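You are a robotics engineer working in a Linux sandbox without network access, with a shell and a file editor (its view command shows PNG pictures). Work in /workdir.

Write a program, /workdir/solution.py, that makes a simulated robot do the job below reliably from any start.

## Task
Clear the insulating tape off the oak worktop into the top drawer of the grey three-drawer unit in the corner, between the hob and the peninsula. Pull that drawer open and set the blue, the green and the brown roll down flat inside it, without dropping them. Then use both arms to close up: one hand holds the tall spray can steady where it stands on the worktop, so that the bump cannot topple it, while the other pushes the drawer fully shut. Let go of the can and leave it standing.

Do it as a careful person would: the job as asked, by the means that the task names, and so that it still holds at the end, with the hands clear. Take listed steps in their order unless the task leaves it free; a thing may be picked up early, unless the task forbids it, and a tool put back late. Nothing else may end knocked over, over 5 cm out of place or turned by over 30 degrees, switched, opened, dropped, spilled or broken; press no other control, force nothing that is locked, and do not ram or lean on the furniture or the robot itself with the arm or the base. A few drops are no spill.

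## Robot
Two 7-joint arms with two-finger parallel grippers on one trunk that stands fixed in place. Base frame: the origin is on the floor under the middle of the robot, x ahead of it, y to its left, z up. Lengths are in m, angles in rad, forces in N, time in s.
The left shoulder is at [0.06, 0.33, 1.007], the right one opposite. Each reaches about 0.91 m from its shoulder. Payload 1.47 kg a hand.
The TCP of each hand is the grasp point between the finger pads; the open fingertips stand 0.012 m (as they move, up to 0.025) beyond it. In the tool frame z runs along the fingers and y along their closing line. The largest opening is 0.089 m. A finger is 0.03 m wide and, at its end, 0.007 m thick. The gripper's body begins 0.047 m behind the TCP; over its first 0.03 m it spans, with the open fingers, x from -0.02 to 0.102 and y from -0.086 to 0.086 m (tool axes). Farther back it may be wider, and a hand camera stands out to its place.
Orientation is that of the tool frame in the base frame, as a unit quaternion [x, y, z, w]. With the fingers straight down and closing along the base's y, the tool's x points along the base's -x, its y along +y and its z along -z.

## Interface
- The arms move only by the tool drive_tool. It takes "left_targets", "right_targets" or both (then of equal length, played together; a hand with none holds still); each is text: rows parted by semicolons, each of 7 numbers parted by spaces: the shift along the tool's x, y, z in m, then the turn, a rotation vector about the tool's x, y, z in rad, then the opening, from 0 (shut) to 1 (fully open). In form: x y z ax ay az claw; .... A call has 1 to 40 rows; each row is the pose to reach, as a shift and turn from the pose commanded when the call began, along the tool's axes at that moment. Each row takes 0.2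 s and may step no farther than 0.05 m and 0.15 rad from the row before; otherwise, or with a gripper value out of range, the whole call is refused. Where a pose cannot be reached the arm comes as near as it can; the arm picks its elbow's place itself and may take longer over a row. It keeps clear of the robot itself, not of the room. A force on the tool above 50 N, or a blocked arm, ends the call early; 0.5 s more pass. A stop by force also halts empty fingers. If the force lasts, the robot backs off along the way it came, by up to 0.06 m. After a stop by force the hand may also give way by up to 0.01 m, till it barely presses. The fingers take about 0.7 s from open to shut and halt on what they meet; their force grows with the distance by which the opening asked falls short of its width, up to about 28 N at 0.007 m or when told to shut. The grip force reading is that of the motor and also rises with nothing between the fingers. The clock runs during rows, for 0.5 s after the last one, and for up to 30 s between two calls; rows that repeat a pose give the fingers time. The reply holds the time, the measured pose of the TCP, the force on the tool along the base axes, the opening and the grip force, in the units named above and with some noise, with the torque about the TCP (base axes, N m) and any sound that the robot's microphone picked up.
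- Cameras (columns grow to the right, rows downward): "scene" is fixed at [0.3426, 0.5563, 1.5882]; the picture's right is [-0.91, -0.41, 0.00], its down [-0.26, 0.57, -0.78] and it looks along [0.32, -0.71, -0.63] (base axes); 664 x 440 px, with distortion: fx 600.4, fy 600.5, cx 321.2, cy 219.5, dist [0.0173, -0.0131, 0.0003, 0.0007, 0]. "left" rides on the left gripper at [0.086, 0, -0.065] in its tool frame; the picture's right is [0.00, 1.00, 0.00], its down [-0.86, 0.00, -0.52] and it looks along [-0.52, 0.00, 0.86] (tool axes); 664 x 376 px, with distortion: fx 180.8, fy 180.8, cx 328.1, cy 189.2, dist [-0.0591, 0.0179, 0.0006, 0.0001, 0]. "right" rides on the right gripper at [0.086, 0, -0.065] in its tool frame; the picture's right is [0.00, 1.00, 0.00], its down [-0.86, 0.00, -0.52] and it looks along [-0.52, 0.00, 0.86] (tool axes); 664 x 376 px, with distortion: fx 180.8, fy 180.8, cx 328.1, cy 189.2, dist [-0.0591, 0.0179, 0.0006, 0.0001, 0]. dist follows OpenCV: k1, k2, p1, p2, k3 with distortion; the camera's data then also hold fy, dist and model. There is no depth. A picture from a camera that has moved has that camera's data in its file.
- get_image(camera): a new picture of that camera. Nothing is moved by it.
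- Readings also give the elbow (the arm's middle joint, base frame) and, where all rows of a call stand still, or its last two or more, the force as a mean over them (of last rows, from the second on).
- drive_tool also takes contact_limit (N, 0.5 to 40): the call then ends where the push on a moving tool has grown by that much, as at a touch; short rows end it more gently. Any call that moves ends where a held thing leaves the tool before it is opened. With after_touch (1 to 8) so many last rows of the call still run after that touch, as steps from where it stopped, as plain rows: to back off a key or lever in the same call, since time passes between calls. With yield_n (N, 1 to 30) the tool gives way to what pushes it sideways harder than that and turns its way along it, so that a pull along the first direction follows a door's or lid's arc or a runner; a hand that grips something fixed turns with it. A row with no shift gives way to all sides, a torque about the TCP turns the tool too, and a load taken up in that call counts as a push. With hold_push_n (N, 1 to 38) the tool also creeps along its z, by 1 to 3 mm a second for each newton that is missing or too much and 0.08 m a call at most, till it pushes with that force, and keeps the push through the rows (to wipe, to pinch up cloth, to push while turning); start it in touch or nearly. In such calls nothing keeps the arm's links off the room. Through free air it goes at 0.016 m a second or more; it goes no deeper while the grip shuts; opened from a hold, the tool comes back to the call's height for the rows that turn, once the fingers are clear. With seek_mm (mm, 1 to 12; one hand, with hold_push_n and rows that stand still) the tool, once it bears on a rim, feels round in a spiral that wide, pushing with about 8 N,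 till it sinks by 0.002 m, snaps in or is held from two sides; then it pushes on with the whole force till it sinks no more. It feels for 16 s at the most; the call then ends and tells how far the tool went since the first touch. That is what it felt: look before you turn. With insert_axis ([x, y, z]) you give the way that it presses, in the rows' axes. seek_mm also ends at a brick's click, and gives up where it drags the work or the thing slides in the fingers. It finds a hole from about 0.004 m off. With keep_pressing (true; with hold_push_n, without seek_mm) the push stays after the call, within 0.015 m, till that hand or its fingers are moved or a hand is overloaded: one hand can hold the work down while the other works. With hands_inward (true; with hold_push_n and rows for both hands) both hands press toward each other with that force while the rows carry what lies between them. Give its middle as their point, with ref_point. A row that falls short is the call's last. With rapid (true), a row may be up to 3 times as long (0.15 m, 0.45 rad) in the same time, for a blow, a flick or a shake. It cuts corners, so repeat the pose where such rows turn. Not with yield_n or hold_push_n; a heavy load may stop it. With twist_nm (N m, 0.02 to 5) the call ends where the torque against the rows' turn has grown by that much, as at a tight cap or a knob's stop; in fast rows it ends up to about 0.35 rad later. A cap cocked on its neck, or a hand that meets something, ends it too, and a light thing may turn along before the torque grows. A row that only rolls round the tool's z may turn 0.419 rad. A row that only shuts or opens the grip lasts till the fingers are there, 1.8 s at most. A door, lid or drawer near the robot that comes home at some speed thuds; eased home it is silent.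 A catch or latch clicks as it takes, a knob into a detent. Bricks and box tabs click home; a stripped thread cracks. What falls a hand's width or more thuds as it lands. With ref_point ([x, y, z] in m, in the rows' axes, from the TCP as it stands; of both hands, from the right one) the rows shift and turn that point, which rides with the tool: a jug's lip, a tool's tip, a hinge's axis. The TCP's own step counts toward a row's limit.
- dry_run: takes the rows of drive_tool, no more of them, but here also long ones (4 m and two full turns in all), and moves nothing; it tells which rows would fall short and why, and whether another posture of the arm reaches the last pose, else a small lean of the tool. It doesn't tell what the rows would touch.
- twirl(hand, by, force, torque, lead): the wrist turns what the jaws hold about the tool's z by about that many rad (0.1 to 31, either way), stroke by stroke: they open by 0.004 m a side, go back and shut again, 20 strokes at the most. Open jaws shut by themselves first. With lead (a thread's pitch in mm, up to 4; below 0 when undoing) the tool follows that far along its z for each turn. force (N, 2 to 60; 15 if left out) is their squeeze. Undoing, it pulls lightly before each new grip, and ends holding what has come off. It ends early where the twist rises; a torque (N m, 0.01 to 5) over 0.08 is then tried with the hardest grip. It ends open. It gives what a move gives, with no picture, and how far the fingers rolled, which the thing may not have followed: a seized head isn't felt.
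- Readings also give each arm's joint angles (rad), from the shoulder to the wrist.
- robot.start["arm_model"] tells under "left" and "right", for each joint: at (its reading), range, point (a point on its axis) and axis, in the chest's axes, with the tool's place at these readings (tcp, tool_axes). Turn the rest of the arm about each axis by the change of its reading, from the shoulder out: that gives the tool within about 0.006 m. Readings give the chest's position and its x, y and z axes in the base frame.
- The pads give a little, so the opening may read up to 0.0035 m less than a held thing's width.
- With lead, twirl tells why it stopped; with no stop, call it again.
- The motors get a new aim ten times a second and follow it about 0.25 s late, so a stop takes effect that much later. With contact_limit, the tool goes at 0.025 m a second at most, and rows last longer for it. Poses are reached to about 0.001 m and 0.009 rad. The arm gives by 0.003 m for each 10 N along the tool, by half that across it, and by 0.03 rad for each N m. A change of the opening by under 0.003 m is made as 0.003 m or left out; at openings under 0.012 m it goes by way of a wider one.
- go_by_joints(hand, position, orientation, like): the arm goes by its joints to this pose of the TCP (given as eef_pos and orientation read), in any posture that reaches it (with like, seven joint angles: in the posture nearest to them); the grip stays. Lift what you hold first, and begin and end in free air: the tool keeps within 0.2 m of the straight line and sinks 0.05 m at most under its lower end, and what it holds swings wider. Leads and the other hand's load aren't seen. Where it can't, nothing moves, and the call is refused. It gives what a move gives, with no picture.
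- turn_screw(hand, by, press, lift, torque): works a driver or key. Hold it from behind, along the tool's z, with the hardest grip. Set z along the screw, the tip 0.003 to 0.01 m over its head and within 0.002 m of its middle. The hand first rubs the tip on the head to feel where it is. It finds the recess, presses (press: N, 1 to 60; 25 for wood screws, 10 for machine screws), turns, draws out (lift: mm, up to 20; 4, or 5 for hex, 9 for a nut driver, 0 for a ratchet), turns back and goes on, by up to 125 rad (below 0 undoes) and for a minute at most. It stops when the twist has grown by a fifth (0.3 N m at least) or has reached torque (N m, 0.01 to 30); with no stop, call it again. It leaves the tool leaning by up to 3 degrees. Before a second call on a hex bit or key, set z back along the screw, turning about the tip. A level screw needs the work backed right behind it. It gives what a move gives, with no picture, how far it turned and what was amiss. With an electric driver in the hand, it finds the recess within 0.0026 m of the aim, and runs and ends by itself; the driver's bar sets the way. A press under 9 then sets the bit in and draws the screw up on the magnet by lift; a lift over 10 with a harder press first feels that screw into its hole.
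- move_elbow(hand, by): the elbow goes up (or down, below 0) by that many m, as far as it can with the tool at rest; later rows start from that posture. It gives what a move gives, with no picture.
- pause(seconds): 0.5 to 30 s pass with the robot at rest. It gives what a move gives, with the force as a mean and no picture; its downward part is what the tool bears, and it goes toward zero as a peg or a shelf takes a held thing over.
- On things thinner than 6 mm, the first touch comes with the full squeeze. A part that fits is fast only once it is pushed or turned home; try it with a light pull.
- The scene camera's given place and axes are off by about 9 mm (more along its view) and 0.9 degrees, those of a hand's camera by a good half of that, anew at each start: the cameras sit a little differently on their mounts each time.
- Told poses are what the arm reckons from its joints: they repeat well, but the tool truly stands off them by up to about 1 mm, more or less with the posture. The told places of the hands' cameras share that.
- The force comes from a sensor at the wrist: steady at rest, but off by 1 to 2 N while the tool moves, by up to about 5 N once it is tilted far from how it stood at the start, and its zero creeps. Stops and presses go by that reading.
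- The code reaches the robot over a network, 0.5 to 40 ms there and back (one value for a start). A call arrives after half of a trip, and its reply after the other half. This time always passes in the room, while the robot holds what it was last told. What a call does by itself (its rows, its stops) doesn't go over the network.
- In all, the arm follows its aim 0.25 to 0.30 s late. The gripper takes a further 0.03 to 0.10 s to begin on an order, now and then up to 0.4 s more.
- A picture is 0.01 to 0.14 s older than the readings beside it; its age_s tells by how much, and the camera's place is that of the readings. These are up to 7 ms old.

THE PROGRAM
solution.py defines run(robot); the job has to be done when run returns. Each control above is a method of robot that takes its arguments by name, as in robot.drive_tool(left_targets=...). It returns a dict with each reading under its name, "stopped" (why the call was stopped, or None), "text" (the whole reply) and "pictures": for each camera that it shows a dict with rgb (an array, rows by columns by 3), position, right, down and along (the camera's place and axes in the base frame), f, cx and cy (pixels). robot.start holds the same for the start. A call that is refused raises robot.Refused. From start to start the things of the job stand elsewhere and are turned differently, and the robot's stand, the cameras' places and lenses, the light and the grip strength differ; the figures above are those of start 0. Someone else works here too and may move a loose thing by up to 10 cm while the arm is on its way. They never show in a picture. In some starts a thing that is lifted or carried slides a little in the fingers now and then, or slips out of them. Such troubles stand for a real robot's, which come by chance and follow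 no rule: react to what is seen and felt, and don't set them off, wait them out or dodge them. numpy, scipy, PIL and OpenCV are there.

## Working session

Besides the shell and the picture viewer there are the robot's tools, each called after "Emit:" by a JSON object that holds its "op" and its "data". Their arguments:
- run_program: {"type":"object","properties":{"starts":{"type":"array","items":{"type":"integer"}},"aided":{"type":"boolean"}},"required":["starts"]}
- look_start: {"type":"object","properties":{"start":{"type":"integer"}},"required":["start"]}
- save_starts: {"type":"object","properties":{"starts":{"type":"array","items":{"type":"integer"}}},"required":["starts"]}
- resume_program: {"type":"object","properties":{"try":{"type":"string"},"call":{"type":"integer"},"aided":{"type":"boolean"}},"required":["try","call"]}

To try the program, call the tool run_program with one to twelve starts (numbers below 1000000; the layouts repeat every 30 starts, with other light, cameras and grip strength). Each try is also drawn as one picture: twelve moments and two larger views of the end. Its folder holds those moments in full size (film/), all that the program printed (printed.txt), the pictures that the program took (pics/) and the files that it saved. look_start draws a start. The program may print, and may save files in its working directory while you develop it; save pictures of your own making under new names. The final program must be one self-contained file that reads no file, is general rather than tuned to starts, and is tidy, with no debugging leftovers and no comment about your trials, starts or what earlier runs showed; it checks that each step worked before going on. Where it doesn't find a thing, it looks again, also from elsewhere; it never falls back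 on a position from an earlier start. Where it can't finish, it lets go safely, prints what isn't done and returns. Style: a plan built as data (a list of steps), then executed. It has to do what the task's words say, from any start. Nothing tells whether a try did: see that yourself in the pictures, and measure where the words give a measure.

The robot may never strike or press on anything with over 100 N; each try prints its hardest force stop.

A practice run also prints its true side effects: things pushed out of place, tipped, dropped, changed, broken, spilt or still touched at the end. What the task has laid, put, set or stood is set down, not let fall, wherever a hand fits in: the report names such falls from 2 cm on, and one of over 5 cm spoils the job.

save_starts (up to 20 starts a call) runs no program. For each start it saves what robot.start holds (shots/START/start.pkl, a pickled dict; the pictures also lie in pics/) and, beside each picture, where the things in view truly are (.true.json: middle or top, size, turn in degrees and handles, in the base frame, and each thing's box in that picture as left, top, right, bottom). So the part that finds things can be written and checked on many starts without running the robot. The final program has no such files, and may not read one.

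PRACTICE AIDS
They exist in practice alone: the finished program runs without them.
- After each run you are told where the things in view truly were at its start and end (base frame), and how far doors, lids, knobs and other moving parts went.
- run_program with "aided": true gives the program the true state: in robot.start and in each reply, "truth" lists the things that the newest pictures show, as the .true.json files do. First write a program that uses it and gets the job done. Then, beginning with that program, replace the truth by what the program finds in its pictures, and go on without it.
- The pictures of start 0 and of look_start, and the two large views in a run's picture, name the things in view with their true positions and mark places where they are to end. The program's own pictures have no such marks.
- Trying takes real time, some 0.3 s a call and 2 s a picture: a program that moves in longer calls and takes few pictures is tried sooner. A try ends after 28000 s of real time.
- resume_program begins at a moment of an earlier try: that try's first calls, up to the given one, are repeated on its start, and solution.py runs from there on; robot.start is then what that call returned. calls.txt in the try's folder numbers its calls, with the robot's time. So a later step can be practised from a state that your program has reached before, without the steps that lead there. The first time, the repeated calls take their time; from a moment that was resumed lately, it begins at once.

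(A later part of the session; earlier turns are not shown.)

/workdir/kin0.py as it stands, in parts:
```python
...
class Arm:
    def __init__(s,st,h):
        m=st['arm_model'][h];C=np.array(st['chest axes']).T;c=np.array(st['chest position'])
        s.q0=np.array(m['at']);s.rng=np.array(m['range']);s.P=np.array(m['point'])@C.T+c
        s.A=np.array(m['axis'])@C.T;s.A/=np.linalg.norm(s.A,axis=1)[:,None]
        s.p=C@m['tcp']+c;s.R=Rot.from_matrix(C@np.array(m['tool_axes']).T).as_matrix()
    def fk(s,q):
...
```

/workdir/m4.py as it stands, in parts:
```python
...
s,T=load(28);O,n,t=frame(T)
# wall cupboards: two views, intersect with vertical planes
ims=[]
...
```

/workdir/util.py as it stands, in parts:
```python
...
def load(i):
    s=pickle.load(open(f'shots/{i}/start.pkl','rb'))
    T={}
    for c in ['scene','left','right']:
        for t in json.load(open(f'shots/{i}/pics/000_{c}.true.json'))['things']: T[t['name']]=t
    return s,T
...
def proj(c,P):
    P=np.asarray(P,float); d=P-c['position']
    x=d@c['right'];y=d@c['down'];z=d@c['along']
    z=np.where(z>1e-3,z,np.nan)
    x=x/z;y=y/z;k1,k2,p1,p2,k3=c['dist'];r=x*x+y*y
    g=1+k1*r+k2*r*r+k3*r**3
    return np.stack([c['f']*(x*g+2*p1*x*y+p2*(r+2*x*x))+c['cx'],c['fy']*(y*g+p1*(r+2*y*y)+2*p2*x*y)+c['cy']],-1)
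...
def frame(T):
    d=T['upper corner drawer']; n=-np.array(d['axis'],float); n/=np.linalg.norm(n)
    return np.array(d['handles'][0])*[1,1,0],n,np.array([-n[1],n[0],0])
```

View /workdir/v/a.png

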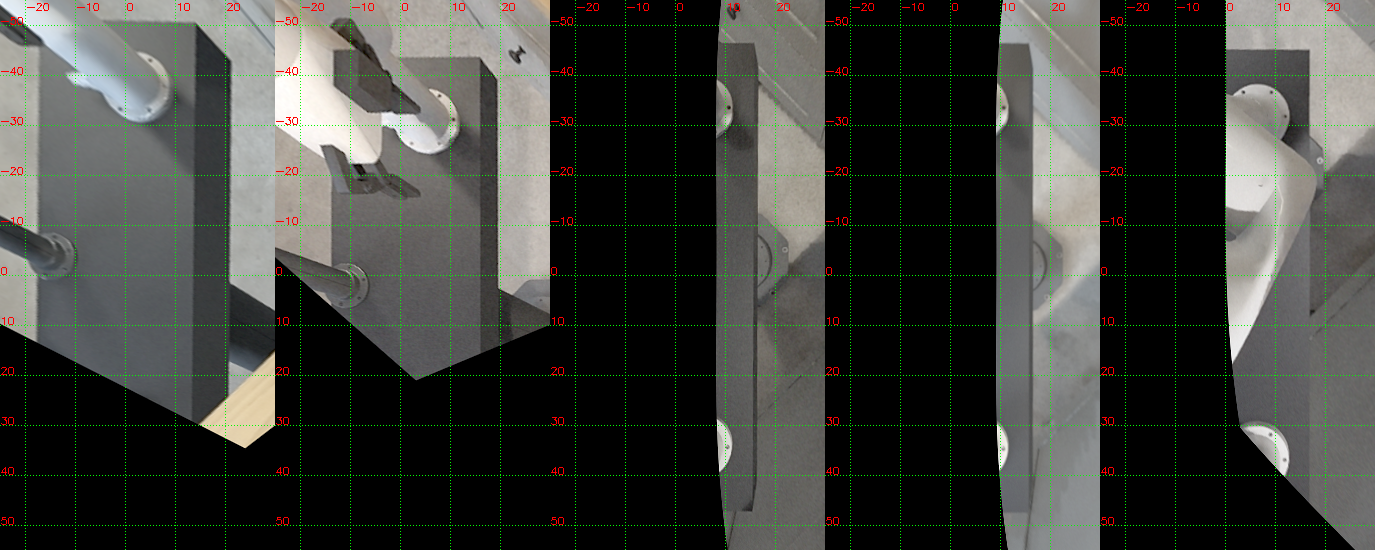

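```bash
cd /workdir; cat > p1_model.py <<'E'
"""Clear three rolls of insulating tape into the corner drawer and shut it, steadying the spray can.

Every motion is first rehearsed on a model of the arm and the room; every place comes from the
cameras or from touch. Places on the counter are given as (in, left, up) from the knob of the
shut drawer: "in" points at the wall, "left" along the worktop toward the hob.
"""
from collections import namedtuple

import cv2
import numpy as np
from scipy import ndimage, optimize
from scipy.spatial.transform import Rotation

HANDS = ("left", "right")
OTHER = {"left": "right", "right": "left"}
UP = np.array([0.0, 0.0, 1.0])
FULL_OPENING = 0.0889

# Sizes of the furniture and the things, in metres.
WORKTOP_TOP, WORKTOP_UNDERSIDE, WORKTOP_EDGE, WORKTOP_DEPTH = 0.910, 0.870, 0.006, 0.60
PENINSULA_EDGE, HOB_EDGE = -0.32, 0.41
KNOB_HEIGHT, KNOB_RADIUS = 0.779, 0.017
PANEL_FACE, PANEL_BACK, PANEL_TOP, PANEL_HALF_WIDTH = 0.030, 0.052, 0.868, 0.272
DRAWER_FLOOR, DRAWER_RIM, DRAWER_FRONT, DRAWER_HALF_WIDTH = 0.728, 0.826, 0.062, 0.235
ROLL_RADIUS, ROLL_HOLE, ROLL_HEIGHT = 0.031, 0.016, 0.019
CAN_RADIUS, CAN_HEIGHT, CAN_LID = 0.033, 0.199, 0.147

# Boxes (name, low corner, high corner) in counter coordinates; the drawer's ride with it.
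FIXED_BOXES = [
    ("worktop", (WORKTOP_EDGE, -1.0, WORKTOP_UNDERSIDE), (0.7, 2.0, WORKTOP_TOP)),
    ("hob", (0.05, HOB_EDGE, WORKTOP_UNDERSIDE), (0.56, 1.0, WORKTOP_TOP + 0.012)),
    ("peninsula", (-2.0, -1.2, 0.0), (0.7, PENINSULA_EDGE + 0.005, WORKTOP_TOP)),
    ("peninsula knobs", (-0.75, -1.2, 0.74), (-0.35, PENINSULA_EDGE + 0.025, 0.84)),
    ("left cupboards", (PANEL_FACE, 0.25, 0.0), (0.7, 2.0, WORKTOP_UNDERSIDE)),
    ("left knobs", (-0.01, 0.48, 0.0), (0.7, 2.0, 0.83)),
    ("corner post", (PANEL_FACE, -0.4, 0.0), (0.7, -0.25, WORKTOP_UNDERSIDE)),
    ("lower drawers", (PANEL_FACE, -0.3, 0.0), (0.7, 0.3, 0.69)),
    ("lower knobs", (-0.01, -0.02, 0.0), (0.7, 0.02, 0.63)),
    ("wall", (WORKTOP_DEPTH, -2.0, 0.0), (1.0, 2.0, 3.0)),
    ("wall cupboards", (0.26, -1.0, 1.345), (1.0, 2.0, 3.0)),
]
DRAWER_BOXES = [
    ("knob", (-0.008, -KNOB_RADIUS, KNOB_HEIGHT - KNOB_RADIUS),
     (PANEL_FACE, KNOB_RADIUS, KNOB_HEIGHT + KNOB_RADIUS)),
    ("panel", (PANEL_FACE, -PANEL_HALF_WIDTH, 0.69), (PANEL_BACK, PANEL_HALF_WIDTH, PANEL_TOP)),
    ("front wall", (PANEL_BACK - 0.006, -0.255, 0.70), (DRAWER_FRONT, 0.255, DRAWER_RIM)),
    ("left wall", (PANEL_BACK, DRAWER_HALF_WIDTH, 0.70), (0.52, 0.255, DRAWER_RIM)),
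    ("right wall", (PANEL_BACK, -0.255, 0.70), (0.52, -DRAWER_HALF_WIDTH, DRAWER_RIM)),
    ("floor", (PANEL_BACK, -0.255, 0.69), (0.52, 0.255, DRAWER_FLOOR)),
]
# The robot's own stand, in the base frame.
PLATE_FRONT, PLATE_HALF_WIDTH = 0.162, 0.465
STAND_BOXES = [
    ("plate", (-0.14, -PLATE_HALF_WIDTH, 0.0), (PLATE_FRONT, PLATE_HALF_WIDTH, 0.742)),
    ("mast", (-0.14, -0.04, 0.0), (-0.06, 0.04, 2.0)),
]

# Balls (link, x, y, z, radius) that cover the upright right arm, from its shoulder.
ARM_BALLS = np.array([
    (0, 0, 0, -0.235, 0.066), (0, 0, 0, -0.15, 0.055), (0, 0, 0, -0.08, 0.058),
    (1, 0, 0.045, 0, 0.072), (1, 0, -0.045, 0, 0.072),
    (2, 0, 0.04, 0.09, 0.066), (2, 0, -0.04, 0.09, 0.066), (2, 0, 0, 0.16, 0.052),
    (3, 0.02, 0, 0.23, 0.054), (3, 0.0525, 0.015, 0.293, 0.060), (3, 0.0525, -0.055, 0.293, 0.064),
    (4, 0.015, -0.065, 0.335, 0.056), (4, -0.025, -0.06, 0.37, 0.055), (4, -0.025, 0, 0.37, 0.052),
    (4, -0.025, 0, 0.42, 0.047), (4, -0.025, 0, 0.46, 0.047),
    (5, -0.025, -0.01, 0.50, 0.046), (5, -0.025, -0.04, 0.535, 0.043), (5, -0.025, -0.053, 0.57, 0.041),
    (5, -0.025, -0.053, 0.60, 0.041), (5, -0.025, -0.048, 0.6355, 0.045),
    (6, -0.025, -0.015, 0.6355, 0.043), (6, -0.025, 0.015, 0.6355, 0.045), (6, -0.06, 0.005, 0.63, 0.047),
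    (6, -0.101, 0, 0.625, 0.047), (6, -0.101, 0, 0.665, 0.043), (6, -0.101, 0, 0.70, 0.043),
    (6, -0.06, 0, 0.672, 0.036), (7, -0.101, 0.044, 0.72, 0.020),
])
# Balls (x, y, z, radius) in the tool frame that cover the gripper's body and its camera.
PALM_BALLS = np.array(
    [(0, y, -0.066, 0.022) for y in (-0.032, -0.011, 0.011, 0.032)]
    + [(x, y, -0.056, 0.011) for x in (-0.011, 0.011) for y in (-0.042, 0.042)]
    + [(0, y, -0.09, 0.030) for y in (-0.023, 0, 0.023)]
    + [(0, -0.012, -0.12, 0.038), (0, 0.012, -0.12, 0.038), (0, 0, -0.15, 0.042)]
    + [(-0.054, y, z, 0.009) for y in (-0.009, 0.009) for z in (-0.087, -0.115)]
    + [(-0.045, 0, -0.101, 0.018), (0.088, 0, -0.072, 0.025), (0.06, 0, -0.095, 0.014)])
ARM_MARGIN, PALM_MARGIN, FINGER_MARGIN = 0.010, 0.004, 0.002
AMPLE = 0.03  # room beyond the margins that counts as plenty

# A straight move of the tool; p, R, width and out (the drawer's travel) hold one entry per
# candidate. touch names what the fingers, and the roll held at this tool-frame pose, may touch.
Leg = namedtuple("Leg", "p R width touch out held", defaults=((), None, None))
# An upright cylinder in the base frame, and the distance to keep from it.
Post = namedtuple("Post", "xy radius bottom top margin")


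class Trouble(Exception):
    """A step could not be done."""


def attitude(heading, tilt, roll=0.0):
    """Tool axes for fingers that lean from straight down toward a heading; roll 0 has the camera on top."""
    angles = np.stack(np.broadcast_arrays(heading, np.pi - np.asarray(tilt), np.pi + np.asarray(roll)), -1)
    return Rotation.from_euler("ZYZ", angles).as_matrix()


def level(heading):
    """The level unit vector of a heading."""
    return np.stack([np.cos(heading), np.sin(heading), np.zeros_like(heading)], -1)


def length(vectors):
    return np.linalg.norm(vectors, axis=-1)


def turn_between(R0, R1):
    """The rotation vector, in base axes, that takes R0 to R1."""
    return Rotation.from_matrix(R1 @ np.swapaxes(R0, -1, -2)).as_rotvec()


def fingertip(width):
    """How far the fingertips stand beyond the TCP at an opening."""
    return np.sqrt(0.055 ** 2 - (np.asarray(width) / 2 - 0.009) ** 2) - 0.030


def tip_reach(width, R, direction):
    """How far the foremost corner of a fingertip lies from the TCP along a direction."""
    along = direction @ R
    return (0.015 * np.abs(along[..., 0]) + (np.asarray(width) / 2 + 0.007) * np.abs(along[..., 1])
            + fingertip(width) * along[..., 2])


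def finger_balls(width):
    """Balls (x, y, z, radius) that cover both fingers, one set per opening."""
    half, tip = width / 2, fingertip(width)
    knuckle = 0.041 + 0.74 * half
    one = [(x, half + 0.0035, tip - 0.0035, 0.004) for x in (-0.0115, 0, 0.0115)]
    one += [(x, half + 0.005, tip - 0.016, 0.007) for x in (-0.009, 0.009)]
    one += [(x, half + 0.007, tip - 0.031, 0.009) for x in (-0.007, 0.007)]
    one += [(0, half + 0.008, tip - 0.047, 0.014), (0, (half + knuckle) / 2 + 0.004, tip - 0.062, 0.013),
            (0, knuckle, -0.040 - 0.78 * half, 0.013), (0, knuckle / 2 + 0.022, -0.064 - 0.48 * half, 0.011)]
    balls = np.stack([np.stack(np.broadcast_arrays(*ball), -1) for ball in one], -2)
    return np.concatenate([balls, balls * (1, -1, 1, 1)], -2)


def hand_balls(p, R, width, held=None):
    """Centres, padded radii and a mask of the parts that grip, for a batch of tool poses."""
    count = len(p)
    parts = [np.broadcast_to(PALM_BALLS + (0, 0, 0, PALM_MARGIN), (count,) + PALM_BALLS.shape)]
    fingers = finger_balls(np.broadcast_to(width, count).astype(float)) + (0, 0, 0, FINGER_MARGIN)
    parts.append(fingers)
    if held is not None:
        middle, axes = held
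        rim = middle + (ROLL_RADIUS - 0.009) * level(np.arange(12) * np.pi / 6) @ axes.T
        parts.append(np.broadcast_to(np.c_[rim, np.full(12, 0.0095 + FINGER_MARGIN)], (count, 12, 4)))
    balls = np.concatenate(parts, 1)
    centres = p[:, None] + balls[..., :3] @ np.swapaxes(R, 1, 2)
    return centres, balls[0, :, 3], np.arange(balls.shape[1]) >= len(PALM_BALLS)


def ball_gap(centres, radii, others, other_radii):
    """The least gap between two sets of balls, for each entry of a batch."""
    a, b = centres.astype(np.float32), others.astype(np.float32)
    square = (a * a).sum(-1)[..., None] + (b * b).sum(-1)[..., None, :] - 2 * a @ np.swapaxes(b, -1, -2)
    gaps = np.sqrt(np.maximum(square, 0)) - (radii[:, None] + other_radii).astype(np.float32)
    return gaps.min((-1, -2))


class Arm:
    """Kinematics of one arm, for batches of joint angles."""

    def __init__(self, start, hand):
        model = start["arm_model"][hand]
        chest, origin = np.array(start["chest axes"]).T, np.array(start["chest position"])
        self.limits = np.array(model["range"])
        self.side = 1.0 if hand == "left" else -1.0
        self.set_axes(np.array(model["point"]) @ chest.T + origin, np.array(model["axis"]) @ chest.T)
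        self.tool_p = chest @ model["tcp"] + origin
        self.tool_R = Rotation.from_matrix(chest @ np.array(model["tool_axes"]).T).as_matrix()
        # Restate the model for the upright arm, so that joint readings can be used as they are.
        upright = self.links(-np.array([model["at"]]))
        tool_p, tool_R = self.tool(upright)
        points, axes = self.joints(upright)
        self.tool_p, self.tool_R = tool_p[0], tool_R[0]
        self.set_axes(points[0], axes[0])
        self.shoulder = self.points[0]
        self.ball_links = ARM_BALLS[:, 0].astype(int)
        self.ball_places = self.shoulder + ARM_BALLS[:, 1:4] * (1, -self.side, 1)

    def set_axes(self, points, axes):
        self.points, self.axes = points, axes / length(axes)[:, None]
        self.cross = np.cross(np.eye(3), self.axes[:, None])

    def links(self, q):
        """The turn and shift of each link, from the base to the hand."""
        sin, cos = np.sin(q)[..., None, None], np.cos(q)[..., None, None]
        own = np.eye(3) + sin * self.cross + (1 - cos) * (self.cross @ self.cross)
        own_shift = self.points[..., None] - own @ self.points[..., None]
        turns, shifts = [np.broadcast_to(np.eye(3), (len(q), 3, 3))], [np.zeros((len(q), 3, 1))]
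        for joint in range(7):
            shifts.append(shifts[-1] + turns[-1] @ own_shift[:, joint])
            turns.append(turns[-1] @ own[:, joint])
        return np.stack(turns, 1), np.stack(shifts, 1)[..., 0]

    def tool(self, links):
        turns, shifts = links
        return turns[:, 7] @ self.tool_p + shifts[:, 7], turns[:, 7] @ self.tool_R

    def joints(self, links):
        turns, shifts = links[0][:, :7], links[1][:, :7]
        return np.einsum("njab,jb->nja", turns, self.points) + shifts, np.einsum("njab,jb->nja", turns, self.axes)

    def pose(self, q):
        return self.tool(self.links(q))

    def step(self, q, p, R, damping):
        """One least joint move toward the poses, as the robot makes it, and the miss before that move."""
        links = self.links(q)
        (now_p, now_R), (points, axes) = self.tool(links), self.joints(links)
        jacobian = np.concatenate([np.cross(axes, now_p[:, None] - points), 0.3 * axes], -1)
        miss = np.concatenate([p - now_p, 0.3 * turn_between(now_R, R)], -1)
        pull = np.linalg.solve(np.swapaxes(jacobian, 1, 2) @ jacobian + damping * np.eye(6), miss[..., None])
        move = (jacobian @ pull)[..., 0]
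        return q + move / np.maximum(1, np.abs(move).max(1, keepdims=True) / 0.5), length(miss)

    def solve(self, p, R, rng):
        """A random elbow-up posture for each pose, and whether it reaches that pose."""
        low, high = (-1.0, -0.7, -1.3, 0.8, -2.8, -1.0, -2.8), (1.0, 1.2, 1.3, 2.6, 2.8, 2.0, 2.8)
        q = rng.uniform(low, high, (len(p), 7))
        q[:, 0] -= self.side * np.arctan2(p[:, 1] - self.shoulder[1], p[:, 0] - self.shoulder[0])
        for damping in np.geomspace(1e-2, 1e-5, 30):
            q, miss = self.step(q, p, R, damping)
            q = (q + np.pi / 2 * (0, 0, 0, -1, 0, 0, 0) * np.ones(7) * 0 + np.pi) % (2 * np.pi) - np.pi
            q[:, 3] = np.clip(np.abs(q[:, 3]), 0.5, 3.1)
        return q, (miss < 5e-4) & (self.slack(q) > 0)

    def slack(self, q):
        """How far a posture stays from the joint limits and from the stretched arm."""
        return np.minimum(np.minimum(q - self.limits[:, 0], self.limits[:, 1] - q).min(-1) - 0.10, q[..., 3] - 0.58)

    def balls(self, q, width, held=None):
        """Centres, padded radii and a mask of the parts that grip: the arm's balls, then the hand's."""
        turns, shifts = links = self.links(q)
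        arm = np.einsum("nsab,sb->nsa", turns[:, self.ball_links], self.ball_places) + shifts[:, self.ball_links]
        centres, radii, grips = hand_balls(*self.tool(links), width, held)
        return (np.concatenate([arm, centres], 1), np.r_[ARM_BALLS[:, 4] + ARM_MARGIN, radii],
                np.r_[np.zeros(len(ARM_BALLS), bool), grips])

    def self_gap(self, centres, radii):
        """The least gap between far and near parts of the arm itself."""
        link = np.r_[self.ball_links, np.full(len(radii) - len(ARM_BALLS), 8)]
        pairs = ((link >= 6, link <= 2, 0.0), ((link == 4) | (link == 5), link <= 1, 0.015),
                 (link == 8, (link == 3) | (link == 4), 0.0))
        return np.min([ball_gap(centres[:, a], radii[a], centres[:, b], radii[b]) + spare
                       for a, b, spare in pairs], 0)


class Room:
    """Where the counter, its drawer and the loose things are believed to be."""

    def __init__(self, origin, heading):
        self.origin, self.heading = np.array([origin[0], origin[1], 0.0]), heading
        self.axes = Rotation.from_rotvec(heading * UP).as_matrix()
        self.inward = self.axes[:, 0]
        self.out = 0.0    # how far the drawer stands out
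        self.posts = {}   # loose things by name
        self.stored = {}  # things in the drawer, where they are when it is shut

    def point(self, inward, left, up):
        return self.origin + np.stack(np.broadcast_arrays(inward, left, up), -1) @ self.axes.T

    def local(self, p):
        return (p - self.origin) @ self.axes

    def gap(self, centres, radii, grips, touch=(), out=None):
        """The least gap between the balls and the room (at most AMPLE), for each entry of a batch."""
        out = np.broadcast_to(self.out if out is None else out, len(centres))
        riding = centres + out[:, None, None] * self.inward
        least = np.full(len(centres), AMPLE)
        for points, boxes, posts in ((centres, STAND_BOXES, self.posts), (riding, (), self.stored),
                                     (self.local(centres), FIXED_BOXES, {}), (self.local(riding), DRAWER_BOXES, {})):
            points = points.astype(np.float32)
            low, high = points.min(0), points.max(0)
            solids = [(name, np.array(a), np.array(b), 0.0, 0.0) for name, a, b in boxes]
            solids += [(name, np.r_[post.xy, post.bottom], np.r_[post.xy, post.top], post.radius, post.margin)
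                       for name, post in posts.items()]
            for name, a, b, radius, margin in solids:
                near = length(np.maximum(0, np.maximum(a - high, low - b))) < radii + radius + margin + AMPLE
                if name in touch:
                    near &= ~grips
                    margin = 0.0
                if near.any():
                    beyond = np.maximum(0, np.maximum(a - points[:, near], points[:, near] - b))
                    aside = np.maximum(0, np.hypot(beyond[..., 0], beyond[..., 1]) - radius)
                    least = np.minimum(least, (np.hypot(aside, beyond[..., 2]) - radii[near]).min(1) - margin)
        return least


E
sed -i 's/q = (q + np.pi \/ 2 \* (0, 0, 0, -1, 0, 0, 0) \* np.ones(7) \* 0 + np.pi) % (2 \* np.pi) - np.pi/q = (q + np.pi) % (2 * np.pi) - np.pi/' p1_model.py
cat > t1.py <<'E'
from p1_model import *
from util import load,proj
ims=[]
for i in [28,26,24,7]:
    s,T=load(i);c=s['pictures']['scene'];im=c['rgb'][:,:,::-1].copy()
    for h in HANDS:
        a=Arm(s,h);q=np.array([s[h+'_joint angles']]);print(a.pose(q)[0],s[h+'_eef_pos'])
        C,r,g=a.balls(q,.0889);print(a.self_gap(C,r));uv=proj(c,C[0]);d=(C[0]-c['position'])@c['along']
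        r=r-np.where(np.arange(len(r))<len(ARM_BALLS),ARM_MARGIN,0)
        for p,rr in zip(uv,r/d*c['f']):
            if np.isfinite(p).all(): cv2.circle(im,(int(p[0]),int(p[1])),int(rr),(0,0,255) if h=='left' else (0,160,0),1)
    ims.append(im)
cv2.imwrite('v/a.png',np.vstack([np.hstack(ims[:2]),np.hstack(ims[2:])]))
E
python3 t1.py
```

```text
[[0.371406   0.1268916  1.17055771]] [0.3709, 0.1265, 1.1706]
[0.15866593]
[[ 0.33846192 -0.19700139  1.1229306 ]] [0.3383, -0.1969, 1.1231]
[0.16126437]
[[0.31816699 0.03688387 1.16691773]] [0.3184, 0.0363, 1.1674]
[0.15999691]
[[ 0.32927962 -0.32487966  1.13077162]] [0.3295, -0.3246, 1.1308]
[0.1290209]
[[0.25595418 0.38457039 1.21569862]] [0.2557, 0.3847, 1.2163]
[0.11450233]
[[0.3916409  0.01519238 1.14738093]] [0.3913, 0.0155, 1.1481]
[0.16285871]
[[0.42626948 0.47732987 1.20686067]] [0.4262, 0.4777, 1.2063]
[0.13818118]
[[0.38857791 0.04805627 1.09922321]] [0.3887, 0.0484, 1.0991]
[0.17101716]
```

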